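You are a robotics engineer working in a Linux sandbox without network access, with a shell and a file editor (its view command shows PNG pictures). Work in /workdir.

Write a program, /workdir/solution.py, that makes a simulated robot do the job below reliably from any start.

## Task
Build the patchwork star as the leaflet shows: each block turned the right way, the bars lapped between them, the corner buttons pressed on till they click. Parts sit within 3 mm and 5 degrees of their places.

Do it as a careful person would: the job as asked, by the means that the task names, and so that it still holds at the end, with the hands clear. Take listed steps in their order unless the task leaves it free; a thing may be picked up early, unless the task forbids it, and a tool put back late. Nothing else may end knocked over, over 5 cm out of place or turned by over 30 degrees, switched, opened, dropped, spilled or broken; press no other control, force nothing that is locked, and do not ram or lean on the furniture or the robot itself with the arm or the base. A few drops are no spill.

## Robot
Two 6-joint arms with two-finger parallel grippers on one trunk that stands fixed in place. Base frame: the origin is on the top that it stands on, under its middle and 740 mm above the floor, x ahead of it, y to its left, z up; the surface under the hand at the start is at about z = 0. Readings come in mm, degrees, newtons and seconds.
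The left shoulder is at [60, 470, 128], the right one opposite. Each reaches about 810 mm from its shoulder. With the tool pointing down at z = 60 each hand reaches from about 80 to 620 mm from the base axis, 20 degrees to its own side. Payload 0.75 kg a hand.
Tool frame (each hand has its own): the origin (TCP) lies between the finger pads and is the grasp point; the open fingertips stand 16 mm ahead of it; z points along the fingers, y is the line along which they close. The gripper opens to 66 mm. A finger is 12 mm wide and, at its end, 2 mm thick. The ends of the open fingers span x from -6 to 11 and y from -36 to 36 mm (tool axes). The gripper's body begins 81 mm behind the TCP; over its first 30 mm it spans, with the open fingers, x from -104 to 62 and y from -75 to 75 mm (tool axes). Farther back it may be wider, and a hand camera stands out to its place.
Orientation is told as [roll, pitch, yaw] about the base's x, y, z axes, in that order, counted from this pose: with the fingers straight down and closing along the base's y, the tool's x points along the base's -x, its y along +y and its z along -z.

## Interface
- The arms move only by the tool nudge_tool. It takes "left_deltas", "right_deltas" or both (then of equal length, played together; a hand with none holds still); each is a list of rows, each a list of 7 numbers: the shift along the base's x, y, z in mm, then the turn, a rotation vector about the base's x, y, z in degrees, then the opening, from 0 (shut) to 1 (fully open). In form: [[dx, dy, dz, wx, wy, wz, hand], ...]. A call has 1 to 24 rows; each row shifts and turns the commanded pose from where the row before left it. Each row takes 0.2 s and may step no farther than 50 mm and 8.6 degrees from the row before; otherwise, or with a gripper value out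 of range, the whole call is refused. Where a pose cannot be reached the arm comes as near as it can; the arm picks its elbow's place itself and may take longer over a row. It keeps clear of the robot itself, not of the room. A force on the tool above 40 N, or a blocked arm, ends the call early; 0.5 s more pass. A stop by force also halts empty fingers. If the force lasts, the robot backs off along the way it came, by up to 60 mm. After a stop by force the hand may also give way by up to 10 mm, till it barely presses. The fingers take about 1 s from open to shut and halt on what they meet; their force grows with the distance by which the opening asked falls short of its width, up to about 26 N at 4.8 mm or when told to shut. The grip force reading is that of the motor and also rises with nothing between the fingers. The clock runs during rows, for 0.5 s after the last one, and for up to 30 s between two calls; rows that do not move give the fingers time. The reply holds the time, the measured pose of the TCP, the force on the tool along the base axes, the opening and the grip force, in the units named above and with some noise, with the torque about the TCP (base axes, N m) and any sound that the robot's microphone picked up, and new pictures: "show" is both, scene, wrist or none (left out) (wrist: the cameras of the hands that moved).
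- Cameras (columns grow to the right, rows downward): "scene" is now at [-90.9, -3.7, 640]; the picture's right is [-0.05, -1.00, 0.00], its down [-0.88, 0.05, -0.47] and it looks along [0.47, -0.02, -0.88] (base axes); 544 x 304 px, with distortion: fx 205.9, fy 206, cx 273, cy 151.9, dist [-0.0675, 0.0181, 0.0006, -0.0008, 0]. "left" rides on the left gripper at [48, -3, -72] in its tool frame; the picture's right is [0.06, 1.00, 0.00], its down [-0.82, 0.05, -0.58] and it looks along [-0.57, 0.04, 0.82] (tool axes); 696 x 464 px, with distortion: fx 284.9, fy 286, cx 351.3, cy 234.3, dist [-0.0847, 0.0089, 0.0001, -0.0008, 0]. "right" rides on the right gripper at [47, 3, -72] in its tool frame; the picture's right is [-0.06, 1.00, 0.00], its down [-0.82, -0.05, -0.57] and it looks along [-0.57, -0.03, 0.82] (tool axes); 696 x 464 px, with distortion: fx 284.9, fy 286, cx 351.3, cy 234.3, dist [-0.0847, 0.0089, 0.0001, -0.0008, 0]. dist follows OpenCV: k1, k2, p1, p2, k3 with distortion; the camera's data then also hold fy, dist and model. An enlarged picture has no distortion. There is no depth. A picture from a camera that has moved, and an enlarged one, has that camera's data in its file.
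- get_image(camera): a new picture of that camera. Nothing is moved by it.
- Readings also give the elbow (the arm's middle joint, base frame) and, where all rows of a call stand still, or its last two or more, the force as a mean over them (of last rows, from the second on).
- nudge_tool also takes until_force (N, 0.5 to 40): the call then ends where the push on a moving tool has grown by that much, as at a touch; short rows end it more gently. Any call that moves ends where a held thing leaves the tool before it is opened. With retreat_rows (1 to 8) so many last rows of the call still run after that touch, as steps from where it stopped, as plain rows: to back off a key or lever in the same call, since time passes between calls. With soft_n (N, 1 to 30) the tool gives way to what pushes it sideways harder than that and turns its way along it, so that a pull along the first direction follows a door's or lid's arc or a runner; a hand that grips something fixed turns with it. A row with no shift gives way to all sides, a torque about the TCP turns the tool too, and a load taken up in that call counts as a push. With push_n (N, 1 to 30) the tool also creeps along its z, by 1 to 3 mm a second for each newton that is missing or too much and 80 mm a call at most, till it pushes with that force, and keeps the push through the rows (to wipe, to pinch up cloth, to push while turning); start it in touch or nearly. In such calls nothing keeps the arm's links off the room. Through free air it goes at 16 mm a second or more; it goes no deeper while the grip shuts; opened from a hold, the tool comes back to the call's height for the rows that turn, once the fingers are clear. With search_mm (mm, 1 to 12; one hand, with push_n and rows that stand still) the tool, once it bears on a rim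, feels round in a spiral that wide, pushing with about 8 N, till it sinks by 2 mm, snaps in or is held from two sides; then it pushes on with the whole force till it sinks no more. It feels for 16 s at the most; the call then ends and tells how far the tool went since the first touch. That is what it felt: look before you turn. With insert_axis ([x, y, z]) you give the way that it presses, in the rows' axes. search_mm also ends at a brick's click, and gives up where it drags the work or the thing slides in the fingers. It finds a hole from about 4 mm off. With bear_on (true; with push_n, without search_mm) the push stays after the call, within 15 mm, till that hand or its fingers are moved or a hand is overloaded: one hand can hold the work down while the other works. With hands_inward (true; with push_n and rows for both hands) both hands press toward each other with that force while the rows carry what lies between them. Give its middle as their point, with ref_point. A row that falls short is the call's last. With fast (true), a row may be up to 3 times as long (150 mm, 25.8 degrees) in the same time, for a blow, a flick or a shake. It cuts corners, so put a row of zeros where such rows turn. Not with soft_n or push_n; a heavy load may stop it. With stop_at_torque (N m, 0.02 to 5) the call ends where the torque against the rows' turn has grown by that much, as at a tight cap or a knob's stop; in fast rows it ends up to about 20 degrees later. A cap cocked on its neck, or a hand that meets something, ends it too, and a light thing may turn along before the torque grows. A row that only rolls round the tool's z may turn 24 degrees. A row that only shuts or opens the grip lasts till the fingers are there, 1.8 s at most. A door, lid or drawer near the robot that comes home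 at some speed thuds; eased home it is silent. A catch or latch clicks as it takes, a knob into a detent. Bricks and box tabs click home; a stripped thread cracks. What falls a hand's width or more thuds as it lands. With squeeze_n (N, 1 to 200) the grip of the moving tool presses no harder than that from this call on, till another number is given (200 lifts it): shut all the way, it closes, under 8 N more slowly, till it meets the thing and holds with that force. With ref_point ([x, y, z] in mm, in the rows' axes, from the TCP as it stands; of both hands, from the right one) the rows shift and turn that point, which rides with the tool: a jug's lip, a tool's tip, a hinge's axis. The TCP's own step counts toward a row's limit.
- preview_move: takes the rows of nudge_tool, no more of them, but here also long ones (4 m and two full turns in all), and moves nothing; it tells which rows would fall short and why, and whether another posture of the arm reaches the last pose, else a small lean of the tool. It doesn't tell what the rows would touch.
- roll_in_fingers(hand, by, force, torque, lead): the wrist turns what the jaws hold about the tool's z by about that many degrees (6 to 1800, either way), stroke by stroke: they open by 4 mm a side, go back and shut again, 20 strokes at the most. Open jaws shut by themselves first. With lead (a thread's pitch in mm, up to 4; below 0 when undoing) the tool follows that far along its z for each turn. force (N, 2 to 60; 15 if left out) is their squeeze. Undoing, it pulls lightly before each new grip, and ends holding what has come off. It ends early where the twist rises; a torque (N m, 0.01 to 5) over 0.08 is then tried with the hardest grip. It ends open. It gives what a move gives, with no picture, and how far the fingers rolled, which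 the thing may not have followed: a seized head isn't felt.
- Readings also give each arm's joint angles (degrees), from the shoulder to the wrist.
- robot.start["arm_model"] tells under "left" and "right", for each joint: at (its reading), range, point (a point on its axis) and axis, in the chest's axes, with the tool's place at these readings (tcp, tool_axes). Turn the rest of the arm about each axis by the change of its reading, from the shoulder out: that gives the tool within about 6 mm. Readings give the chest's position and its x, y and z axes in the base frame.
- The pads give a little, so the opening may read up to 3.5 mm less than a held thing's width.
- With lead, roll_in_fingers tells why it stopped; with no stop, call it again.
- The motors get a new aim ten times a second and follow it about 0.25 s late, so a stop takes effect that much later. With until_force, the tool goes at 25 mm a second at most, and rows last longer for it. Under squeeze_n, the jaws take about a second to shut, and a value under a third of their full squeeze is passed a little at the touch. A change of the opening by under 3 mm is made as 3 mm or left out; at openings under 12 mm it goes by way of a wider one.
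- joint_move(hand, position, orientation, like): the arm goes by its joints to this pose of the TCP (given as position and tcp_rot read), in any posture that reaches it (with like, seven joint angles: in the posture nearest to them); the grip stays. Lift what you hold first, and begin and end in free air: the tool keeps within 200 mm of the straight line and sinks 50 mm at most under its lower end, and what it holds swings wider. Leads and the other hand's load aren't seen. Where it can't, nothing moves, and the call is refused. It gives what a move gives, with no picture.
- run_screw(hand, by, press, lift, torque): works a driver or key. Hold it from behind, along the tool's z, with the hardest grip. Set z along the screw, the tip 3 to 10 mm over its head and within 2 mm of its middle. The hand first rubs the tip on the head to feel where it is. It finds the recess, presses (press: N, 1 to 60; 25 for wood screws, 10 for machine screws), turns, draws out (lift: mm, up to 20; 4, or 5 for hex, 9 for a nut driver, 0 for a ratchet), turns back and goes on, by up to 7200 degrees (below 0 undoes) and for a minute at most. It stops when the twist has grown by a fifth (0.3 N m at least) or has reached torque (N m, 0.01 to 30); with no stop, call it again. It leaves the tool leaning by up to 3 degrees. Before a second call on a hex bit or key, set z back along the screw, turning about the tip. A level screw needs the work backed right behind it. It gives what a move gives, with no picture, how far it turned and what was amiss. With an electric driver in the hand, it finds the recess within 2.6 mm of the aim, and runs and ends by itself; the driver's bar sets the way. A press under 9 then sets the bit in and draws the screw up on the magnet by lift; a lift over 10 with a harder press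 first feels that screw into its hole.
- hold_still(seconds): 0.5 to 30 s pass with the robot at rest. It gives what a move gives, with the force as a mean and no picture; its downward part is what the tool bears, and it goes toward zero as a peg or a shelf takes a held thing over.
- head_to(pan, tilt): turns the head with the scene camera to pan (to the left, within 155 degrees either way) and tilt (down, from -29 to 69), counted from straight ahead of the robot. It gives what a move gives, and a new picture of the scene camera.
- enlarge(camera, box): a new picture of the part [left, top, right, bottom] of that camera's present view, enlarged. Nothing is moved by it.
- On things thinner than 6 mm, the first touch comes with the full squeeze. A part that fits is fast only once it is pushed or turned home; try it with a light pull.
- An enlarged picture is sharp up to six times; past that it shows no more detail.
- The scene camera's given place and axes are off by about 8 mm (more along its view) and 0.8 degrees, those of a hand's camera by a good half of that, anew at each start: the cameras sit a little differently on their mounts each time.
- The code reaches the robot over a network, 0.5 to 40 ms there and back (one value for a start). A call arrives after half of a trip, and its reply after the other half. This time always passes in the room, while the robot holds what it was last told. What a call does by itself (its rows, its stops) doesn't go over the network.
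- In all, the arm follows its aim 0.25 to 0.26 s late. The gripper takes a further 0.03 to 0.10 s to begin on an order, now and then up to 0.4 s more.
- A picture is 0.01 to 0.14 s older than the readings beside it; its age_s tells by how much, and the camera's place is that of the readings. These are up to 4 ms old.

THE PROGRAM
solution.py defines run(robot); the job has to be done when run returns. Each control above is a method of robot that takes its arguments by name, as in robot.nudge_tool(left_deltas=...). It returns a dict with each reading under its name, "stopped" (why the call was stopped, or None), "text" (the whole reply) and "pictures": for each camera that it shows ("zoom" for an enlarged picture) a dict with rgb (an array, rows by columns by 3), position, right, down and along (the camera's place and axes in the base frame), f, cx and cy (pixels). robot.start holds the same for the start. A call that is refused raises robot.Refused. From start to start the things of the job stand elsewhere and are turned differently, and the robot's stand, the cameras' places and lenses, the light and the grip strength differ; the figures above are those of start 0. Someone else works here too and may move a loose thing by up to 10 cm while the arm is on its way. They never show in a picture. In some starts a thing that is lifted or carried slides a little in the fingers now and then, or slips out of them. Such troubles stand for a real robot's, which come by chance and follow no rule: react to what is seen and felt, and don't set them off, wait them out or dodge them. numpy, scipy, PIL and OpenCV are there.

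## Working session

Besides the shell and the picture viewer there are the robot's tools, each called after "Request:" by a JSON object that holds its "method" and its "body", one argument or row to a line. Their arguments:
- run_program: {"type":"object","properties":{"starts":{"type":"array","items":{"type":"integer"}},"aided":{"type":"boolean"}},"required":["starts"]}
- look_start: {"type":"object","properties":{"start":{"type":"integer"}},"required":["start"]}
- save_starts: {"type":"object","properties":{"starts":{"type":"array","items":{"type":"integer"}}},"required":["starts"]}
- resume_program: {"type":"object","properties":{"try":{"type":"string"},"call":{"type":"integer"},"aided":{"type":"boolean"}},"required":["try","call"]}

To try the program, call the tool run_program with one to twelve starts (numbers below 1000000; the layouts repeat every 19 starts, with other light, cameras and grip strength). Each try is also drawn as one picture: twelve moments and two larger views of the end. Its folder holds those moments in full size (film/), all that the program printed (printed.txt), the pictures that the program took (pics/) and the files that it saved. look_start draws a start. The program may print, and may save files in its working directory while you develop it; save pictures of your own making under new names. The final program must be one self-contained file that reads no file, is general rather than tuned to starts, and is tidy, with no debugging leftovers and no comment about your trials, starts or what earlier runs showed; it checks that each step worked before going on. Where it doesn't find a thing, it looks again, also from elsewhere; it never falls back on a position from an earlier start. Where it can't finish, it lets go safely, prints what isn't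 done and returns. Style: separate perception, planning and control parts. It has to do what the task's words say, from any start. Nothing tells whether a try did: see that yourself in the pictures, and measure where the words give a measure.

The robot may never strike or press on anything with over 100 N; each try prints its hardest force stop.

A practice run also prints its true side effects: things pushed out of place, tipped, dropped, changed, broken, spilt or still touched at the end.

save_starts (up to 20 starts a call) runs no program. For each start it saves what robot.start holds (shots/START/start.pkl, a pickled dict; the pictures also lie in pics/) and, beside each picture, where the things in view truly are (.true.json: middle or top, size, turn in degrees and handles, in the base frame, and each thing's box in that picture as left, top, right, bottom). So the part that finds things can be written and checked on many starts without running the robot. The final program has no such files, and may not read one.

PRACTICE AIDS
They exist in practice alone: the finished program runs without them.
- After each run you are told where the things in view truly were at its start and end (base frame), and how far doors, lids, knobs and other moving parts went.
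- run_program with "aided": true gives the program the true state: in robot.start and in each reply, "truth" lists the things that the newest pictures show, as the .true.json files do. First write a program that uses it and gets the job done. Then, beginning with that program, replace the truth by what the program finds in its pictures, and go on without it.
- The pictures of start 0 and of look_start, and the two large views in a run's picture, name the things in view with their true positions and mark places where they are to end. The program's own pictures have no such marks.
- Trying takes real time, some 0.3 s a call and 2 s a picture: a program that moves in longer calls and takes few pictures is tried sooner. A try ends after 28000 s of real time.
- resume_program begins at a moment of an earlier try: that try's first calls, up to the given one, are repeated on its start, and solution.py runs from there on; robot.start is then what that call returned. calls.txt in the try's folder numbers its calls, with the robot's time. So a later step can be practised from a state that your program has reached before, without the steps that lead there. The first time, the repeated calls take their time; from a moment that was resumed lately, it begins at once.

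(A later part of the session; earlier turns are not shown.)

```bash
cd /workdir && ls -la . src dev tmp | head -120 && wc -l src/*.py && cat src/00_head.py src/10_geom.py src/20_models.py
```

```text
.:
total 116
drwxr-xr-x  9 agent agent  4096 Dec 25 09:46 .
drwxr-xr-x 22 root  root   4096 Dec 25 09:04 ..
drwxr-xr-x  2 agent agent  4096 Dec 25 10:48 dev
drwxr-xr-x  2 agent agent  4096 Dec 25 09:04 pics
drwxr-xr-x 42 agent agent  4096 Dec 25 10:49 runs
drwxr-xr-x 21 agent agent  4096 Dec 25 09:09 shots
-rw-r--r--  1 agent agent 74146 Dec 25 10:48 solution.py
drwxr-xr-x  2 agent agent  4096 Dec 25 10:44 src
drwxr-xr-x  3 agent agent  4096 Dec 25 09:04 start0
drwxr-xr-x  2 agent agent  4096 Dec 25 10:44 tmp

dev:
total 88
drwxr-xr-x 2 agent agent 4096 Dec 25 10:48 .
drwxr-xr-x 9 agent agent 4096 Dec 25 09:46 ..
-rw-r--r-- 1 agent agent 1145 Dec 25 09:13 e1.py
-rw-r--r-- 1 agent agent 1282 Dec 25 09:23 e2.py
-rw-r--r-- 1 agent agent 2016 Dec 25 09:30 e3.py
-rw-r--r-- 1 agent agent 3567 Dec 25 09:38 e4.py
-rw-r--r-- 1 agent agent 4263 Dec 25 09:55 e5.py
-rw-r--r-- 1 agent agent  808 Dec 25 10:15 e6.py
-rw-r--r-- 1 agent agent 3088 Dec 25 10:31 e7.py
-rw-r--r-- 1 agent agent 5036 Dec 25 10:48 e8.py
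-rw-r--r-- 1 agent agent 1246 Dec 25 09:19 kin.py
-rw-r--r-- 1 agent agent 2509 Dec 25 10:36 lib.py
-rw-r--r-- 1 agent agent  929 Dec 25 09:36 mont.py
-rw-r--r-- 1 agent agent 1233 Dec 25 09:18 plot.py
-rw-r--r-- 1 agent agent 1652 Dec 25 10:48 rec.py
-rw-r--r-- 1 agent agent 6943 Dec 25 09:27 trk.py
-rw-r--r-- 1 agent agent 1774 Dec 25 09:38 x2.py
-rw-r--r-- 1 agent agent 5088 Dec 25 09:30 xlib.py

src:
total 96
drwxr-xr-x 2 agent agent  4096 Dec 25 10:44 .
drwxr-xr-x 9 agent agent  4096 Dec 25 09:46 ..
-rw-r--r-- 1 agent agent   467 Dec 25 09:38 00_head.py
-rw-r--r-- 1 agent agent  8893 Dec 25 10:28 10_geom.py
-rw-r--r-- 1 agent agent 12778 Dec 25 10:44 20_models.py
-rw-r--r-- 1 agent agent  7617 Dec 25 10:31 30_vision.py
-rw-r--r-- 1 agent agent  8220 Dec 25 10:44 35_find.py
-rw-r--r-- 1 agent agent  2916 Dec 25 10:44 40_calibrate.py
-rw-r--r-- 1 agent agent 10927 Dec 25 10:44 50_plan.py
-rw-r--r-- 1 agent agent  5961 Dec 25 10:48 60_arm.py
-rw-r--r-- 1 agent agent  9679 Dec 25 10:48 70_job.py

tmp:
total 7812
drwxr-xr-x 2 agent agent    4096 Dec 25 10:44 .
drwxr-xr-x 9 agent agent    4096 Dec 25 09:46 ..
-rw-r--r-- 1 agent agent  498460 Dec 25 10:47 a.png
-rw-r--r-- 1 agent agent    1051 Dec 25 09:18 an1.py
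-rw-r--r-- 1 agent agent     798 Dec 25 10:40 an10.py
-rw-r--r-- 1 agent agent     858 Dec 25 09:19 an2.py
-rw-r--r-- 1 agent agent     527 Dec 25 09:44 an3.py
-rw-r--r-- 1 agent agent     779 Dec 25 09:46 an4.py
-rw-r--r-- 1 agent agent    1359 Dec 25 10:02 an5.py
-rw-r--r-- 1 agent agent     957 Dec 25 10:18 an6.py
-rw-r--r-- 1 agent agent     466 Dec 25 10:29 an7.py
-rw-r--r-- 1 agent agent     747 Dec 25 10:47 an8.py
-rw-r--r-- 1 agent agent     758 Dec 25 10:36 an9.py
-rw-r--r-- 1 agent agent 1778382 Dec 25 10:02 b.png
-rw-r--r-- 1 agent agent  366183 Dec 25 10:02 c.png
-rw-r--r-- 1 agent agent    7593 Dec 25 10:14 cal.pkl
-rw-r--r-- 1 agent agent    2436 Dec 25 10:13 cal1.py
-rw-r--r-- 1 agent agent    2011 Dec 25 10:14 cal2.py
-rw-r--r-- 1 agent agent    2085 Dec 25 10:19 cal3.py
-rw-r--r-- 1 agent agent  290372 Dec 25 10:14 calviews.pkl
-rw-r--r-- 1 agent agent    2739 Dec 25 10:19 col1.py
-rw-r--r-- 1 agent agent    1237 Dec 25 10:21 det1.py
-rw-r--r-- 1 agent agent    1335 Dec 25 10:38 det2.py
-rw-r--r-- 1 agent agent     836 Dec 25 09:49 fing.py
-rw-r--r-- 1 agent agent    1881 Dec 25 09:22 fit1.py
-rw-r--r-- 1 agent agent    1397 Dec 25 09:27 fit2.py
-rw-r--r-- 1 agent agent    2270 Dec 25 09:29 fit3.py
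-rw-r--r-- 1 agent agent    2038 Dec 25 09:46 fit4.py
-rw-r--r-- 1 agent agent    1631 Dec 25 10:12 geo1.py
-rw-r--r-- 1 agent agent     882 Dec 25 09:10 m.py
-rw-r--r-- 1 agent agent    1460 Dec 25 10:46 o1.txt
-rw-r--r-- 1 agent agent    1280 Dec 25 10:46 o2.txt
-rw-r--r-- 1 agent agent    1800 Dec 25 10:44 plan1.py
-rw-r--r-- 1 agent agent    2060 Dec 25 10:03 prof.py
-rw-r--r-- 1 agent agent   37730 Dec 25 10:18 ramp.pkl
-rw-r--r-- 1 agent agent 2534698 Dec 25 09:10 scenes0.png
-rw-r--r-- 1 agent agent 2306648 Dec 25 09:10 scenes1.png
-rw-r--r-- 1 agent agent     260 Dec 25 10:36 t.py
-rw-r--r-- 1 agent agent   39950 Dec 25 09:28 views.pkl
   13 src/00_head.py
  211 src/10_geom.py
  245 src/20_models.py
  139 src/30_vision.py
  167 src/35_find.py
   61 src/40_calibrate.py
  219 src/50_plan.py
  124 src/60_arm.py
  198 src/70_job.py
 1377 total
"""Builds the patchwork star: nine blocks, three light bars, four dark bars and four buttons.

Parts of this file: geometry, models of the parts, perception, planning, control, and the job itself.
Lengths are in mm and angles in degrees; poses are 4 x 4 matrices.
"""
import itertools
from dataclasses import dataclass, field

import cv2
import numpy as np
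from scipy.optimize import least_squares, linear_sum_assignment
from scipy.spatial.transform import Rotation

# ======================================================================================
# Geometry
# ======================================================================================

HANDS = ("left", "right")
UP = np.array([0.0, 0.0, 1.0])
FINGERS_DOWN = np.diag([-1.0, 1.0, -1.0])


def rotation(vector):
    return cv2.Rodrigues(np.radians(np.asarray(vector, float)))[0]


def rotation_vector(matrix):
    return Rotation.from_matrix(matrix).as_rotvec(degrees=True)


def pose(position=(0, 0, 0), matrix=None):
    result = np.eye(4)
    result[:3, 3] = position
    if matrix is not None:
        result[:3, :3] = matrix
    return result


def level_pose(x, y, z=0.0, yaw=0.0):
    return pose((x, y, z), rotation((0, 0, yaw)))


def tool_pose(position, yaw, lean):
    """Fingers down and turned by yaw; a positive lean brings the hand's camera over the fingertips."""
    return pose(position, rotation((0, 0, yaw)) @ rotation((0, lean, 0)) @ FINGERS_DOWN)


def inverse(transform):
    back = transform[:3, :3].T
    return pose(-back @ transform[:3, 3], back)


def carry(transform, points):
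    return np.asarray(points, float) @ transform[:3, :3].T + transform[:3, 3]


def twist_pose(twist):
    return pose(twist[:3], rotation(twist[3:]))


def pose_twist(transform):
    return np.r_[transform[:3, 3], rotation_vector(transform[:3, :3])]


def shifted(transform, shift):
    return pose(shift) @ transform


def wrap(angle, period=360.0):
    return (angle + period / 2) % period - period / 2


def yaw_of(transform):
    return float(np.degrees(np.arctan2(transform[1, 0], transform[0, 0])))


def tilt_of(transform):
    return float(np.degrees(np.arccos(np.clip(transform[2, 2], -1, 1))))


def nearest_rotation(matrix):
    left, _, right = np.linalg.svd(matrix)
    return left @ right


def camera_pose(data):
    return pose(data["position"], nearest_rotation(np.c_[data["right"], data["down"], data["along"]]))


class Kinematics:
    """Closed-form model of one arm; q holds waist, shoulder, elbow and the three wrist joints."""

    JOINTS = [0, 1, 3, 4, 5, 6]

    def __init__(self, start, hand):
        model = start["arm_model"][hand]
        points = np.array(model["point"], float)
        self.sign = np.sign(model["axis"][0][2])
        self.shoulder = points[1] + np.round(start["chest position"])
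        self.limits = np.array(model["range"], float)[self.JOINTS]
        upper = points[3] - points[1]
        self.upper = np.linalg.norm(upper)
        self.fore = np.linalg.norm(points[5] - points[3])
        self.hand = np.linalg.norm(np.array(model["tcp"]) - points[5])
        azimuth = np.radians(self.sign * model["at"][0])
        outward = upper[:2] @ [np.cos(azimuth), np.sin(azimuth)]
        self.bend = np.degrees(np.arctan2(outward, upper[2])) - model["at"][1]

    def chain(self, q):
        """Returns the elbow, the wrist's middle, the tool's pose and the six joint axes."""
        waist = rotation((0, 0, self.sign * q[0]))
        elbow = self.shoulder + self.upper * (waist @ rotation((0, q[1] + self.bend, 0)))[:, 2]
        forearm = waist @ rotation((0, q[1] + q[2], 0)) @ rotation((0, 0, self.sign * q[3]))
        wrist = elbow + self.fore * forearm[:, 2]
        tool = forearm @ rotation((0, q[4], 0)) @ rotation((0, 0, self.sign * q[5]))
        axes = np.array([self.sign * UP, waist[:, 1], waist[:, 1],
                         self.sign * forearm[:, 2], forearm[:, 1], self.sign * tool[:, 2]])
        return elbow, wrist, pose(wrist + self.hand * tool[:, 2], tool), axes

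    def forward(self, q):
        return self.chain(q)[2]

    def load(self, q):
        """Rough torque, in N m, that the arm's weight puts on each joint."""
        elbow, wrist, tool, axes = self.chain(q)
        on_wrist = 0.8 * (carry(tool, (-10, 0, -100)) - wrist)
        on_elbow = on_wrist + 1.45 * (wrist - elbow)
        on_shoulder = on_elbow + 2.2 * (elbow - self.shoulder)
        levers = np.array([on_shoulder, on_shoulder, on_elbow, on_wrist, on_wrist, on_wrist])
        return 9.81e-3 * (levers[:, 0] * axes[:, 1] - levers[:, 1] * axes[:, 0])

    def solve(self, tool):
        """Joint angles with the elbow up and the wrist bent downward, or None out of reach."""
        x, y, z = tool[:3, 3] - self.hand * tool[:3, 2] - self.shoulder
        reach = np.sqrt(x * x + y * y + z * z)
        cosine = (reach ** 2 - self.upper ** 2 - self.fore ** 2) / (2 * self.upper * self.fore)
        if abs(cosine) >= 1:
            return None
        knee = np.arccos(cosine)
        upper = np.arctan2(np.hypot(x, y), z) - np.arctan2(self.fore * np.sin(knee), self.upper + self.fore * cosine)
        azimuth, upper, knee = np.degrees([np.arctan2(y, x), upper, knee])
        w = (rotation((0, 0, azimuth)) @ rotation((0, upper + knee, 0))).T @ tool[:3, :3]
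        roll, pitch, spin = np.degrees([np.arctan2(w[1, 2], w[0, 2]), np.arccos(np.clip(w[2, 2], -1, 1)),
                                        np.arctan2(w[2, 1], -w[2, 0])])
        return np.array([self.sign * azimuth, upper - self.bend, knee + self.bend,
                         self.sign * roll, pitch, self.sign * spin])

    def jacobian(self, q, point):
        """Shift of a point that rides on the tool, and the tool's turn, for one degree of each joint."""
        elbow, wrist, _, axes = self.chain(q)
        levers = point - np.array([self.shoulder, self.shoulder, elbow, wrist, wrist, wrist])
        return np.c_[np.radians(np.cross(axes, levers)), axes].T

    def margin(self, q):
        """Degrees left to the nearest joint limit, stretched elbow or straight wrist."""
        if q is None:
            return -np.inf
        return min((q - self.limits[:, 0]).min(), (self.limits[:, 1] - q).min(),
                   q[2] - self.bend - 12, q[4] - 10, 100 - abs(q[3]))

    def read(self, reply, hand):
        """Joint angles, finer than their own readings, from all readings of the arm together."""
        angles = np.array(reply[hand + "_joint angles"], float)[self.JOINTS]
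        turn = Rotation.from_euler("xyz", reply[hand + "_tcp_rot"], degrees=True).as_matrix() @ FINGERS_DOWN

        def misfit(q):
            elbow, _, tool, _ = self.chain(q)
            return np.r_[tool[:3, 3] - reply[hand + "_position"], 0.7 * (elbow - reply[hand + "_elbow"]),
                         2 * rotation_vector(tool[:3, :3] @ turn.T), 2 * (q - angles)]

        here = misfit(angles)
        slopes = np.array([misfit(angles + step) - here for step in np.eye(6) * 0.01]).T / 0.01
        return angles - np.linalg.lstsq(slopes, here, rcond=None)[0]

    def route(self, q_from, q_to, fractions):
        """Joint angles on a way that swings the wrist round the shoulder and keeps a held thing level."""
        ends = [self.chain(q) for q in (q_from, q_to)]
        polar = [np.array([np.hypot(*(wrist - self.shoulder)[:2]), np.radians(self.sign * q[0]), wrist[2]])
                 for (_, wrist, _, _), q in zip(ends, (q_from, q_to))]
        first, last = (tool[:3, :3] for _, _, tool, _ in ends)
        rough = self.sign * ((q_to[0] - q_from[0]) - (q_to[5] - q_from[5]))
        exact = np.degrees(np.arctan2(last[1, 1], last[0, 1]) - np.arctan2(first[1, 1], first[0, 1]))
        yaw = rough + wrap(exact - rough)
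        rest = rotation_vector(first.T @ rotation((0, 0, -yaw)) @ last)
        way = []
        for t in fractions:
            radius, azimuth, height = polar[0] + t * (polar[1] - polar[0])
            turn = rotation((0, 0, yaw * t)) @ first @ rotation(rest * t)
            wrist = np.r_[self.shoulder[:2] + radius * np.array([np.cos(azimuth), np.sin(azimuth)]), height]
            way.append(self.solve(pose(wrist + self.hand * turn[:, 2], turn)))
        return way



class ArmModel:
    """Where one hand and its camera truly are for given joint readings.

    errors holds six joint offsets, six joint flexes per N m of load, and the twist of the camera's mount.
    """

    SPREAD = np.array([3] * 6 + [0.01, 0.1, 0.3, 0.7, 0.5, 0.3] + [4, 4, 7, 0.4, 0.4, 0.4])

    def __init__(self, start, hand):
        self.kinematics = Kinematics(start, hand)
        rated_tool = self.kinematics.forward(self.kinematics.read(start, hand))
        self.rated_mount = inverse(rated_tool) @ camera_pose(start["pictures"][hand])
        self.errors = np.zeros(len(self.SPREAD))

    @property
    def mount(self):
        return self.rated_mount @ twist_pose(self.errors[12:])

    def true_angles(self, q):
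        return q + self.errors[:6] + self.errors[6:12] * self.kinematics.load(q + self.errors[:6])

    def readings(self, angles):
        """The joint readings at which the joints truly stand at these angles."""
        q = angles - self.errors[:6]
        for _ in range(2):
            q = q + angles - self.true_angles(q)
        return q

    def tool(self, q):
        return self.kinematics.forward(self.true_angles(q))

# ======================================================================================
# Models of the parts and of the finished star
# ======================================================================================

PITCH = 71.0
PLATE = 12.0
STUD = 8.0
BLOCK_HALF, BLOCK_HEIGHT = 27.0, 18.0
BAR_HALF_LENGTH, BAR_HALF_WIDTH, BAR_HEIGHT, LAP = 114.5, 8.0, 28.0, 14.0
BUTTON_RADIUS, BUTTON_HEIGHT = 11.0, 14.0
PIN_RADIUS, HOLE_RADIUS = 2.9, 3.6
SHORT_PIN_TOP, TALL_PIN_TOP = PLATE + 11.5, PLATE + 36.5
RIM = 1.5 * PITCH


class Shape:
    """A union of boxes and upright cylinders, with sample points along its edges and markings.

    A box is (low corner, high corner), a cylinder (x, y, radius, bottom, top), a ring (x, y, radius, z)
    and a line (one end, other end). Outer edges are rounded with the given radius.
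    """

    def __init__(self, boxes=(), cylinders=(), rings=(), lines=(), rounding=0.0, step=3.0):
        self.boxes = np.array(boxes, float).reshape(-1, 2, 3)
        self.cylinders = np.array(cylinders, float).reshape(-1, 5)
        self.rounding = rounding
        corners = np.vstack([self.boxes.reshape(-1, 3)] + [[(x - r, y - r, bottom), (x + r, y + r, top)]
                                                           for x, y, r, bottom, top in self.cylinders])
        self.low, self.high = corners.min(0), corners.max(0)
        edges = [edge for box in self.boxes for edge in self._box_edges(box, step)]
        for x, y, radius, bottom, top in self.cylinders:
            edges += self._circle(x, y, radius, top, UP, step) + self._circle(x, y, radius, bottom, -UP, step)
        for x, y, radius, z in rings:
            edges += self._circle(x, y, radius, z, 0 * UP, step)
        for first, last in np.array(lines, float).reshape(-1, 2, 3):
            length = np.linalg.norm(last - first)
            edges += [(point, (last - first) / length, 0 * UP, 0 * UP)
                      for point in np.linspace(first, last, int(length / step))]
        self.points, self.tangents, self.faces_a, self.faces_b = np.array(edges).transpose(1, 0, 2)

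    def _box_edges(self, box, step):
        for axis in range(3):
            along, a, b = np.roll(np.eye(3), -axis, axis=0)
            count = max(1, int(np.ptp(box[:, axis]) / step))
            places = box[0, axis] + (np.arange(count) + 0.5) / count * np.ptp(box[:, axis])
            for i, j in itertools.product((0, 1), repeat=2):
                points = places[:, None] * along + a * box[i] + b * box[j]
                filled = sum(self._in_boxes(points + 0.05 * (u * a + v * b)).astype(int)
                             for u in (-1, 1) for v in (-1, 1))
                for point in points[filled == 1]:
                    yield point, along, (2 * i - 1) * a, (2 * j - 1) * b

    @staticmethod
    def _circle(x, y, radius, z, face, step):
        angles = np.linspace(0, 2 * np.pi, max(12, int(2 * np.pi * radius / step)), endpoint=False)
        spokes = np.c_[np.cos(angles), np.sin(angles), 0 * angles]
        return [(radius * spoke + (x, y, z), np.cross(UP, spoke), abs(face[2]) * spoke, face) for spoke in spokes]

    def _in_boxes(self, points):
        return ((points[:, None] > self.boxes[:, 0]) & (points[:, None] < self.boxes[:, 1])).all(2).any(1)

    def outline(self, eye):
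        """Points of the edges that face the eye, where they appear from there, and their tangents."""
        a = ((eye - self.points) * self.faces_a).sum(1, keepdims=True)
        b = ((eye - self.points) * self.faces_b).sum(1, keepdims=True)
        bulge = np.where(a * b < 0, abs(b) * self.faces_a + abs(a) * self.faces_b, self.faces_a + self.faces_b)
        bulge /= np.linalg.norm(bulge, axis=1, keepdims=True) + 1e-9
        points = [self.points + self.rounding * (bulge - self.faces_a - self.faces_b)]
        sharp, tangents = [self.points], [self.tangents]
        for x, y, radius, bottom, top in self.cylinders:
            toward = eye[:2] - (x, y)
            opening = np.arccos(min(1.0, radius / (np.linalg.norm(toward) + 1e-9)))
            heights = np.linspace(bottom, top, 8)[1:-1, None] * UP
            for angle in np.arctan2(toward[1], toward[0]) + np.array([-opening, opening]):
                flank = heights + (x + radius * np.cos(angle), y + radius * np.sin(angle), 0)
                points, sharp, tangents = points + [flank], sharp + [flank], tangents + [np.tile(UP, (6, 1))]
        facing = ~self.hides(eye, np.vstack(sharp))
        return np.vstack(points)[facing], np.vstack(tangents)[facing]

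    def hides(self, eye, points, shrink=0.1):
        """Tells for each point whether the shape stands between it and the eye."""
        rays = points - eye
        rays = np.where(abs(rays) < 1e-9, 1e-9, rays)
        hidden = np.zeros(len(points), bool)
        for low, high in self.boxes:
            a, b = (low + shrink - eye) / rays, (high - shrink - eye) / rays
            enter, leave = np.minimum(a, b).max(1), np.maximum(a, b).min(1)
            hidden |= (enter < leave) & (enter < 1) & (leave > 0)
        for x, y, radius, bottom, top in self.cylinders:
            origin = eye[:2] - (x, y)
            square, linear = (rays[:, :2] ** 2).sum(1), rays[:, :2] @ origin
            root = np.sqrt(np.maximum(linear ** 2 - square * (origin @ origin - (radius - shrink) ** 2), 0))
            a, b = (bottom + shrink - eye[2]) / rays[:, 2], (top - shrink - eye[2]) / rays[:, 2]
            enter = np.maximum((-linear - root) / square, np.minimum(a, b))
            leave = np.minimum((-linear + root) / square, np.maximum(a, b))
            hidden |= (enter < leave) & (enter < 1) & (leave > 0)
        return hidden

    def distance(self, points):
        """Distance of each point from the shape; below zero inside."""
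        excess = [np.maximum(low - points, points - high) for low, high in self.boxes]
        excess += [np.c_[np.linalg.norm(points[:, :2] - (x, y), axis=1) - radius,
                         np.maximum(bottom - points[:, 2], points[:, 2] - top)]
                   for x, y, radius, bottom, top in self.cylinders]
        return np.min([np.linalg.norm(np.maximum(e, 0), axis=1) + np.minimum(e.max(1), 0) for e in excess], axis=0)


def slab(x, y, half_x, half_y, bottom, top):
    return (x - half_x, y - half_y, bottom), (x + half_x, y + half_y, top)


def bar_boxes(y, bottom, notches_up):
    beam, teeth = (bottom, bottom + LAP) if notches_up else (bottom + LAP, bottom)
    return ([slab(0, y, BAR_HALF_LENGTH, BAR_HALF_WIDTH, beam, beam + LAP)]
            + [slab(i * PITCH, y, BLOCK_HALF, BAR_HALF_WIDTH, teeth, teeth + LAP) for i in (-1, 0, 1)])


def board_shape():
    """The board's fixed bar runs along its x axis, on its +y side."""
    studs = [slab(i * PITCH, j * PITCH, 10, 10, PLATE, PLATE + STUD) for i in (-1, 0, 1) for j in (-1, 0, 1)]
    pins = [(i * RIM, j * PITCH / 2, PIN_RADIUS, PLATE - 1, SHORT_PIN_TOP) for i in (-1, 1) for j in (-1, 1)]
    pins += [(i * RIM, j * RIM, PIN_RADIUS, PLATE - 1 + LAP * (j > 0), TALL_PIN_TOP) for i in (-1, 1) for j in (-1, 1)]
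    return Shape([slab(0, 0, 122, 122, 3, PLATE)] + studs + bar_boxes(RIM, PLATE, True), pins, rounding=0.5)


def block_shape(split):
    """The coloured half of a split block points to its corner at +x, +y."""
    end = BLOCK_HALF - 3
    return Shape([slab(0, 0, BLOCK_HALF, BLOCK_HALF, 0, BLOCK_HEIGHT)], rounding=1.5, step=2.0,
                 lines=[((-end, end, BLOCK_HEIGHT), (end, -end, BLOCK_HEIGHT))] * split)


def bar_shape(notches_up):
    holes = [(i * RIM, 0, HOLE_RADIUS, LAP if notches_up else BAR_HEIGHT) for i in (-1, 1)]
    return Shape(bar_boxes(0, 0, notches_up), rings=holes, rounding=0.8)


# Colours as (log red/green, log blue/green, log brightness) against the grey table, with their tolerances.
COLOURS = {
    "grey": ((0.0, 0.0, -0.15), (0.035, 0.04, 0.22)),
    "black": ((0.0, 0.0, -1.15), (0.05, 0.06, 0.3)),
    "white": ((0.0, -0.02, 0.36), (0.035, 0.04, 0.1)),
    "cream": ((0.04, -0.1, 0.36), (0.035, 0.05, 0.16)),
    "board": ((0.11, -0.23, 0.22), (0.035, 0.045, 0.3)),
    "light": ((0.18, -0.31, 0.0), (0.035, 0.045, 0.3)),
    "dark": ((0.3, -0.25, -0.7), (0.07, 0.07, 0.28)),
    "red": ((0.8, -0.06, -0.5), (0.22, 0.06, 0.35)),
    "teal": ((-0.65, 0.0, -0.4), (0.22, 0.06, 0.35)),
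    "yellow": ((0.21, -0.9, -0.15), (0.05, 0.2, 0.35)),
}
PALE = ("white", "cream")


def colour_bits(*names):
    return sum(1 << list(COLOURS).index(name) for name in set(names))


def lattice(xs, ys, zs):
    return np.stack(np.meshgrid(xs, ys, zs, indexing="ij"), axis=-1).reshape(-1, 3).astype(float)


class Kind:
    """A sort of part: its shape, the turn after which it looks the same, and the colours it shows.

    probes are points inside it, paint the colours that show there, and halo points on the table around it.
    """

    def __init__(self, name, family, shape, half_size, height, symmetry, colours):
        self.name, self.family, self.shape, self.symmetry = name, family, shape, symmetry
        self.half_size, self.height = np.array(half_size, float), height
        self.colours = colour_bits(*colours)
        xs, ys = (np.linspace(3 - half, half - 3, int(np.clip(half / 2.7, 2, 14 if family == "bar" else 8)))
                  for half in half_size)
        probes = lattice(xs, ys, (4, LAP - 1, LAP + 1, height - 1) if family == "bar" else (4, height - 1))
        self.probes = probes[shape.distance(probes) < 0]
        self.paint = np.full(len(self.probes), self.colours)
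        if symmetry == 360:
            top, across = self.probes[:, 2] > height / 2, self.probes[:, :2].sum(1)
            self.paint[top & (across > 3)] = colour_bits(colours[0])
            self.paint[top & (across < -3)] = colour_bits(*PALE)
        around = lattice(*(np.linspace(-half - 10, half + 10, int(np.clip(half / 5, 4, 12))) for half in half_size), [0])
        self.halo = around[(abs(around[:, :2]) > self.half_size + 9).any(1)]


BLOCK_SIZE, BAR_SIZE = (BLOCK_HALF, BLOCK_HALF), (BAR_HALF_LENGTH, BAR_HALF_WIDTH)
TEAL = Kind("teal block", "block", block_shape(True), BLOCK_SIZE, BLOCK_HEIGHT, 360, ("teal", *PALE))
RED = Kind("red block", "block", block_shape(True), BLOCK_SIZE, BLOCK_HEIGHT, 360, ("red", *PALE))
YELLOW = Kind("yellow block", "block", block_shape(False), BLOCK_SIZE, BLOCK_HEIGHT, 90, ("yellow",))
LIGHT = Kind("light bar", "bar", bar_shape(True), BAR_SIZE, BAR_HEIGHT, 180, ("light",))
DARK = Kind("dark bar", "bar", bar_shape(False), BAR_SIZE, BAR_HEIGHT, 180, ("dark",))
BUTTON = Kind("button", "button", Shape(cylinders=[(0, 0, BUTTON_RADIUS, 0, BUTTON_HEIGHT)], rounding=1.0, step=1.5),
              (BUTTON_RADIUS, BUTTON_RADIUS), BUTTON_HEIGHT, 1, PALE)
BOARD = Kind("board", "board", board_shape(), (122, 122), PLATE, 90, ("board", "light"))


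@dataclass(eq=False)
class Slot:
    """A place of the finished star: the leaflet's step that fills it, and its pose on the board."""

    step: int
    kind: Kind
    local: np.ndarray
    filled: bool = False


def star_slots():
    """The star of the leaflet: teal corners pointing outward, and a red pinwheel round a yellow middle."""
    slots = [Slot(2, YELLOW, level_pose(0, 0, PLATE))]
    for quarter in (level_pose(0, 0, 0, yaw) for yaw in (0, 90, 180, 270)):
        slots += [Slot(2, TEAL, quarter @ level_pose(PITCH, PITCH, PLATE)),
                  Slot(2, RED, quarter @ level_pose(0, PITCH, PLATE, -90)),
                  Slot(5, BUTTON, quarter @ level_pose(RIM, RIM, PLATE + BAR_HEIGHT))]
    slots += [Slot(3, LIGHT, level_pose(0, y, PLATE)) for y in (PITCH / 2, -PITCH / 2, -RIM)]
    slots += [Slot(4, DARK, level_pose(x, 0, PLATE, 90)) for x in (-RIM, -PITCH / 2, PITCH / 2, RIM)]
    return sorted(slots, key=lambda slot: slot.step)


@dataclass(eq=False)
class Part:
    kind: Kind
    place: np.ndarray


@dataclass
class World:
    """What is known of the table: the board, its slots, the loose parts and what stands in the way."""

    board: np.ndarray = None
    slots: list = field(default_factory=star_slots)
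    parts: list = field(default_factory=list)
    fixtures: list = field(default_factory=list)

    def assembly(self):
        """The board and the parts that sit on it, each as (shape, pose on the board)."""
        return [(BOARD.shape, np.eye(4))] + [(slot.kind.shape, slot.local) for slot in self.slots if slot.filled]

    def bodies(self, without=None):
        """Everything on the table as (shape, pose)."""
        built = [] if self.board is None else [(shape, self.board @ local) for shape, local in self.assembly()]
        return (built + self.fixtures
                + [(part.kind.shape, part.place) for part in self.parts if part is not without])

    def open_slots(self):
        return [slot for slot in self.slots if not slot.filled]
```

```bash
cd /workdir && cat src/30_vision.py src/35_find.py
```

```text
# ======================================================================================
# Perception: pictures and the fit of a shape's edges to them
# ======================================================================================


def finger_corners(gap, side):
    """Corners of one finger's blade and of its root, in the tool's frame."""
    blade = ([(x, y, 16) for x in (-4, 8) for y in (0, 2)] + [(x, 0, -52) for x in (-12, 14)]
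             + [(x, y, -46) for x in (-28, 30) for y in (9, 22)])
    root = [(x, y, z) for x, z in ((-28, -46), (29, -44), (29, -56), (18, -72), (-20, -72)) for y in (6, 24)]
    return [(np.array(corners) + (0, gap / 2, 0)) * (1, side, 1) for corners in (blade, root)]


class Picture:
    """A camera picture with its lens, its place in the room, and the bodies that block its view."""

    def __init__(self, data, place, blockers=()):
        self.rgb = data["rgb"]
        self.size = np.array(self.rgb.shape[1::-1])
        self.focal = np.array([data["f"], data.get("fy", data["f"])])
        self.middle = np.array([data["cx"], data["cy"]]) - 0.5
        self.distortion = np.array(data.get("dist", np.zeros(5)), float)
        self.smooth = cv2.GaussianBlur(self.rgb.astype(np.float32), (0, 0), 0.6) + 12
        self.place = place
        self.shadows = [cv2.convexHull(self._slopes(corners).astype(np.float32))[:, 0] for corners in blockers]

    def _slopes(self, points):
        local = carry(inverse(self.place), points)
        return local[:, :2] / np.maximum(local[:, 2:], 1e-3)

    def project(self, points):
        x, y = self._slopes(points).T
        k1, k2, p1, p2, k3 = self.distortion
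        square = np.minimum(x * x + y * y, 3.5)
        gain = 1 + square * (k1 + square * (k2 + square * k3))
        bent = np.c_[x * gain + 2 * p1 * x * y + p2 * (square + 2 * x * x),
                     y * gain + 2 * p2 * x * y + p1 * (square + 2 * y * y)]
        return bent * self.focal + self.middle

    def sees(self, points, margin=4):
        pixels, slopes = self.project(points), self._slopes(points)
        seen = (pixels > margin).all(1) & (pixels < self.size - 1 - margin).all(1)
        for hull in self.shadows:
            sides = np.roll(hull, -1, axis=0) - hull
            outward = np.c_[sides[:, 1], -sides[:, 0]] / np.linalg.norm(sides, axis=1, keepdims=True)
            seen &= (slopes @ outward.T - (hull * outward).sum(1)).max(1) > margin / self.focal[0]
        return seen

    def sample(self, pixels):
        """Red, green and blue at a two-dimensional array of pixel places."""
        return cv2.remap(self.smooth, pixels.astype(np.float32), None, cv2.INTER_LINEAR,
                         borderMode=cv2.BORDER_REPLICATE)

    def edges_across(self, pixels, normals, reach):
        """Places and strengths of the steps in brightness or colour along each normal."""
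        steps = np.arange(-reach - 1, reach + 1.01, 0.5)
        lines = pixels[:, None] + steps[:, None] * normals[:, None]
        sideways = normals[:, None, ::-1] * (1, -1)
        profile = sum(self.sample(lines + k * sideways) for k in (-1.5, 0, 1.5)) / 3
        change, colour = profile[:, 2:] - profile[:, :-2], profile[:, 1:-1]
        level = np.linalg.norm(colour, axis=2)
        light = (change * colour).sum(2) / level
        strength = np.sqrt(np.maximum(12 * (change ** 2).sum(2) - 11 * light ** 2, 0))
        before, here, after = strength[:, :-2], strength[:, 1:-1], strength[:, 2:]
        contrast = here / level[:, 1:-1]
        peak = (here > before) & (here >= after) & (contrast > 0.025)
        places = steps[2:-2] + 0.25 * (before - after) / np.minimum(before - 2 * here + after, -1e-9)
        return np.where(peak, places, 0), np.where(peak, np.minimum(contrast / 0.12, 1), 0)


@dataclass
class Fit:
    place: np.ndarray
    points: np.ndarray
    quality: float = 0.0


def visible_edges(picture, pieces, place, others):
    """Edge points and tangents, in the room, of pieces (shape, pose) that ride on place."""
    eye = picture.place[:3, 3]
    bodies = [(shape, place @ local) for shape, local in pieces]
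    points, tangents, owners = [], [], []
    for index, (shape, where) in enumerate(bodies):
        own_points, own_tangents = shape.outline(carry(inverse(where), eye))
        points.append(carry(where, own_points))
        tangents.append(own_tangents @ where[:3, :3].T)
        owners.append(np.full(len(own_points), index))
    points, tangents, owners = np.vstack(points), np.vstack(tangents), np.concatenate(owners)
    seen = picture.sees(points)
    for index, (shape, where) in enumerate(bodies + list(others)):
        back, open_ = inverse(where), seen & (owners != index)
        seen[open_] = ~shape.hides(carry(back, eye), carry(back, points[open_]), shrink=-0.3)
    return points[seen], tangents[seen]


def fit_edges(picture, pieces, guess, spread, others=(), reach=12):
    """Moves pieces from a guessed pose till their edges lie on the picture's.

    spread is how far the guess may be off: three shifts along and three turns about its own axes.
    reach is how far, in pixels, edges are sought; others are (shape, pose) that may hide some.
    """
    twist, stiffness = np.zeros(6), np.diag(1 / np.array(spread, float) ** 2)
    for window, blurs in ((reach, np.geomspace(reach / 2, 1.5, 6)), (5, (2, 1.4, 1)), (3, (1, 0.7, 0.7))):
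        place = guess @ twist_pose(twist)
        points, tangents = visible_edges(picture, pieces, place, others)
        if len(points) < 10:
            return Fit(guess, points)
        pixels, local = picture.project(points), carry(inverse(place), points)
        along = picture.project(points + 0.1 * tangents) - pixels
        normals = along[:, ::-1] * (-1, 1) / (np.linalg.norm(along, axis=1, keepdims=True) + 1e-12)
        found, strength = picture.edges_across(pixels, normals, window)
        slopes = np.array([((picture.project(carry(guess @ twist_pose(twist + step), local)) - pixels)
                            * normals).sum(1) for step in np.eye(6) * 0.01]).T / 0.01
        change = np.zeros(6)
        for blur in np.repeat(blurs, 3):
            votes = strength * np.exp(-0.5 * ((found - (slopes @ change)[:, None]) / blur) ** 2)
            total = votes.sum(1)
            targets, trust = (votes * found).sum(1) / (total + 1e-12), total / (total + 0.2)
            weighted = slopes.T * trust / (2 * blur) ** 2
            change = np.linalg.solve(weighted @ slopes + stiffness, weighted @ targets - stiffness @ twist)
        twist = twist + change
    return Fit(guess @ twist_pose(twist), local, float(np.mean(trust > 0.4)))


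def stitched(tiles, focal):
    """Joins enlarged pictures of one camera into one picture's data with the given focal length."""
    corners = np.array([(np.array([(0, 0), tile["rgb"].shape[1::-1]]) - (tile["cx"], tile["cy"])) * focal / tile["f"]
                        for tile in tiles])
    low, high = corners[:, 0].min(0), corners[:, 1].max(0)
    size = tuple(int(side) for side in high - low)
    total, weights = np.zeros(size[::-1] + (3,), np.float32), np.full(size[::-1] + (1,), 1e-6, np.float32)
    for tile, (corner, _) in zip(tiles, corners):
        scale = focal / tile["f"]
        warp = np.c_[scale * np.eye(2), corner - low + (scale - 1) / 2]
        weight = cv2.warpAffine(np.ones(tile["rgb"].shape[:2], np.float32), warp, size)[..., None]
        total += weight * cv2.warpAffine(tile["rgb"], warp, size, flags=cv2.INTER_CUBIC, borderMode=cv2.BORDER_REPLICATE)
        weights += weight
    return {"rgb": total / weights, "f": focal, "cx": -low[0], "cy": -low[1]}

# ======================================================================================
# Perception: finding things by their colours
# ======================================================================================

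CELL = 2.0
LAYER = 4.5
TABLE_X, TABLE_Y = np.arange(-80, 760, CELL), np.arange(-780, 780, CELL)
UNSEEN = colour_bits("black")
LEAFLET_LEAN, LEAFLET_HEIGHT = 17.0, 320.0


def table_colour(pictures):
    """The colour of the table in one camera: the commonest nearly grey one where the table should be."""
    spots = lattice(np.arange(80, 500, 8), np.arange(-520, 520, 8), [0])
    colours = np.vstack([picture.sample(picture.project(spots)[None])[0][picture.sees(spots)] for picture in pictures])
    logs = np.log(colours)
    tints = logs[:, [0, 2]] - logs[:, [1]]
    centre, lit = np.zeros(2), logs.mean(1) > np.percentile(logs.mean(1), 90) - 0.8
    for radius in (0.16, 0.1, 0.06, 0.06):
        grey = lit & (np.linalg.norm(tints - centre, axis=1) < radius)
        centre = np.median(tints[grey], axis=0)
    return np.median(colours[grey], axis=0)


def colour_map(picture, white):
    """For each pixel, the bit of the colour that it most likely shows."""
    logs = np.log(cv2.GaussianBlur(np.maximum(picture.smooth, 1), (0, 0), 0.7) / white).astype(np.float32)
    features = np.dstack([logs[..., 0] - logs[..., 1], logs[..., 2] - logs[..., 1], logs.mean(2)])
    costs = [(((features - np.float32(middle)) / np.float32(tolerance)) ** 2).sum(2) + 2 * np.log(tolerance).sum()
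             for middle, tolerance in COLOURS.values()]
    return (1 << np.argmin(costs, axis=0)).astype(np.int16)


class ColourView:
    """The colours that a picture shows at points of the room."""

    def __init__(self, picture, white):
        self.picture = picture
        self.map = colour_map(picture, white)
        self.layers = {}

    def at(self, points):
        seen = self.picture.sees(points)
        columns, rows = np.round(self.picture.project(points[seen])).astype(int).T
        bits = np.full(len(points), UNSEEN, np.int16)
        bits[seen] = self.map[rows, columns]
        return bits

    def layer(self, height):
        """The colours on a level grid over the table."""
        level = int(round(height / LAYER))
        if level not in self.layers:
            self.layers[level] = self.at(lattice(TABLE_X, TABLE_Y, [level * LAYER])).reshape(len(TABLE_X), -1)
        return self.layers[level]

    def likeness(self, kind, place):
        """The share of a part at this place that shows its colours."""
        bits = self.at(carry(place, kind.probes))
        return np.sum(bits & kind.paint > 0) / max(np.sum(bits != UNSEEN), 0.25 * len(bits))

    def shares(self, seeds, points, wanted):
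        """For each grid cell in seeds, the share of points around it that show a wanted colour."""
        hits, seen = np.zeros(len(seeds)), np.zeros(len(seeds))
        for (x, y, z), bits in zip(points, wanted):
            found = self.layer(z).take(seeds + int(round(x / CELL)) * len(TABLE_Y) + int(round(y / CELL)), mode="clip")
            hits += found & bits > 0
            seen += found != UNSEEN
        return hits / np.maximum(seen, 0.7 * len(points))

    def candidates(self, kind, limit, allowed):
        """Level poses on the table at which the colours suit the kind, best first."""
        stride = {"board": 4, "button": 1}.get(kind.family, 2)
        wanted = ~colour_bits("grey", "black") if kind is BOARD else kind.colours
        rows, columns = stride * np.array(np.nonzero(self.layer(kind.height)[::stride, ::stride] & wanted))
        places = np.c_[TABLE_X[rows], TABLE_Y[columns], 0 * rows]
        keep = allowed(places)
        seeds, places = (rows * len(TABLE_Y) + columns)[keep], places[keep]
        best, best_yaw = np.zeros(len(seeds)), np.zeros(len(seeds))
        for yaw in np.arange(0, kind.symmetry, 10 if kind.family == "block" else 3):
            turn = level_pose(0, 0, 0, yaw)
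            body = self.shares(seeds, carry(turn, kind.probes), kind.paint)
            halo = self.shares(seeds, carry(turn, kind.halo), itertools.repeat(colour_bits("grey")))
            score = (body > 0.55) * (body + 0.3 * halo)
            best_yaw[score > best] = yaw
            best = np.maximum(best, score)
        poses = []
        while len(poses) < limit and len(best) and best.max() > 0:
            index = np.argmax(best)
            poses.append(level_pose(*places[index], best_yaw[index]))
            best[(abs(carry(inverse(poses[-1]), places)[:, :2]) < np.minimum(kind.half_size + 3, 40)).all(1)] = 0
        return poses


def on_table(places):
    return (places[:, 0] > 50) & (places[:, 0] < 620) & (abs(places[:, 1]) < 730)


def levelled(place):
    return level_pose(place[0, 3], place[1, 3], 0, yaw_of(place))


def find_board(view, pieces):
    """The best fit of the board, with the pieces that it carries, anywhere on the table."""
    fits = []
    for guess in view.candidates(BOARD, 2, lambda places: on_table(places) & (abs(places[:, 1]) < 400)):
        for yaw in (0, 90, 180, 270):
            fits.append(fit_edges(view.picture, pieces, guess @ level_pose(0, 0, 0, yaw), (8, 8, 8, 0.8, 0.8, 3), reach=8))
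    return max(fits, key=lambda fit: fit.quality, default=None)


def find_leaflets(view):
    """The standing leaflets as (shape, pose): slabs that lean back from the near edges of large pale patches."""
    pale = (view.layer(0) & colour_bits(*PALE) > 0).astype(np.uint8)
    count, labels, stats, _ = cv2.connectedComponentsWithStats(pale)
    leaflets = []
    for label in range(1, count):
        if stats[label, cv2.CC_STAT_AREA] * CELL ** 2 < 5000 or stats[label, cv2.CC_STAT_WIDTH] * CELL < 120:
            continue
        patch = labels == label
        rows, columns = np.nonzero(patch & ~np.roll(patch, 1, axis=0) & (np.cumsum(patch, axis=0) == 1))
        edge = np.c_[TABLE_X[rows], TABLE_Y[columns], 0 * rows]
        lines = [level_pose(*point, yaw) for point in edge[::4] for yaw in np.arange(-30, 30.1, 1)]
        foot = max(lines, key=lambda line: np.sum(abs(carry(inverse(line), edge)[:, 0]) < 2.5))
        local = carry(inverse(foot), edge)
        across = local[abs(local[:, 0]) < 35, 1]
        if np.ptp(across) > 100 and on_table(foot[None, :3, 3] - (60, 0, 0)).all():
            sheet = Shape([((0, across.min() - 5, -30), (80, across.max() + 5, LEAFLET_HEIGHT))], step=100)
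            leaflets.append((sheet, foot @ twist_pose((0, 0, 0, 0, LEAFLET_LEAN, 0))))
    return leaflets


def fit_part(view, kind, guess, others=(), reach=6, spread=(4, 4, 2, 0.3, 0.3, 5)):
    """Fits a part that lies on the table; returns its pose and a score from its edges and colours."""
    shifts = (0, -7, 7, -14, 14) if kind.family == "bar" else (0,)
    fits = [fit_edges(view.picture, [(kind.shape, np.eye(4))], guess @ level_pose(shift, 0), spread, others, reach)
            for shift in shifts]
    best = max(fits, key=lambda fit: fit.quality)
    return best.place, min(best.quality, view.likeness(kind, best.place) + 0.1)


def overlap(first, second):
    return second.kind.shape.distance(carry(inverse(second.place) @ first.place, first.kind.probes)).min() < -1


def find_parts(view, kinds, bodies, allowed=on_table):
    """The parts that lie on the table, clear of the bodies; kinds lists one entry for each part sought."""
    eye = view.picture.place[:3, 3]

    def in_the_open(places):
        keep = allowed(places)
        for shape, where in bodies:
            back = inverse(where)
            keep[keep] = ~shape.hides(carry(back, eye), carry(back, places[keep] + 8 * UP))
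        return keep

    found = []
    for kind in dict.fromkeys(kinds):
        for guess in view.candidates(kind, 2 * kinds.count(kind) + 3, in_the_open):
            place, score = fit_part(view, kind, guess, bodies)
            found.append((score, Part(kind, place)))
    parts, wanted = [], list(kinds)
    for score, part in sorted(found, key=lambda pair: -pair[0] - (pair[1].kind is not BUTTON)):
        if score > 0.65 and part.kind in wanted and not any(overlap(part, other) for other in parts):
            wanted.remove(part.kind)
            parts.append(part)
    return parts
```

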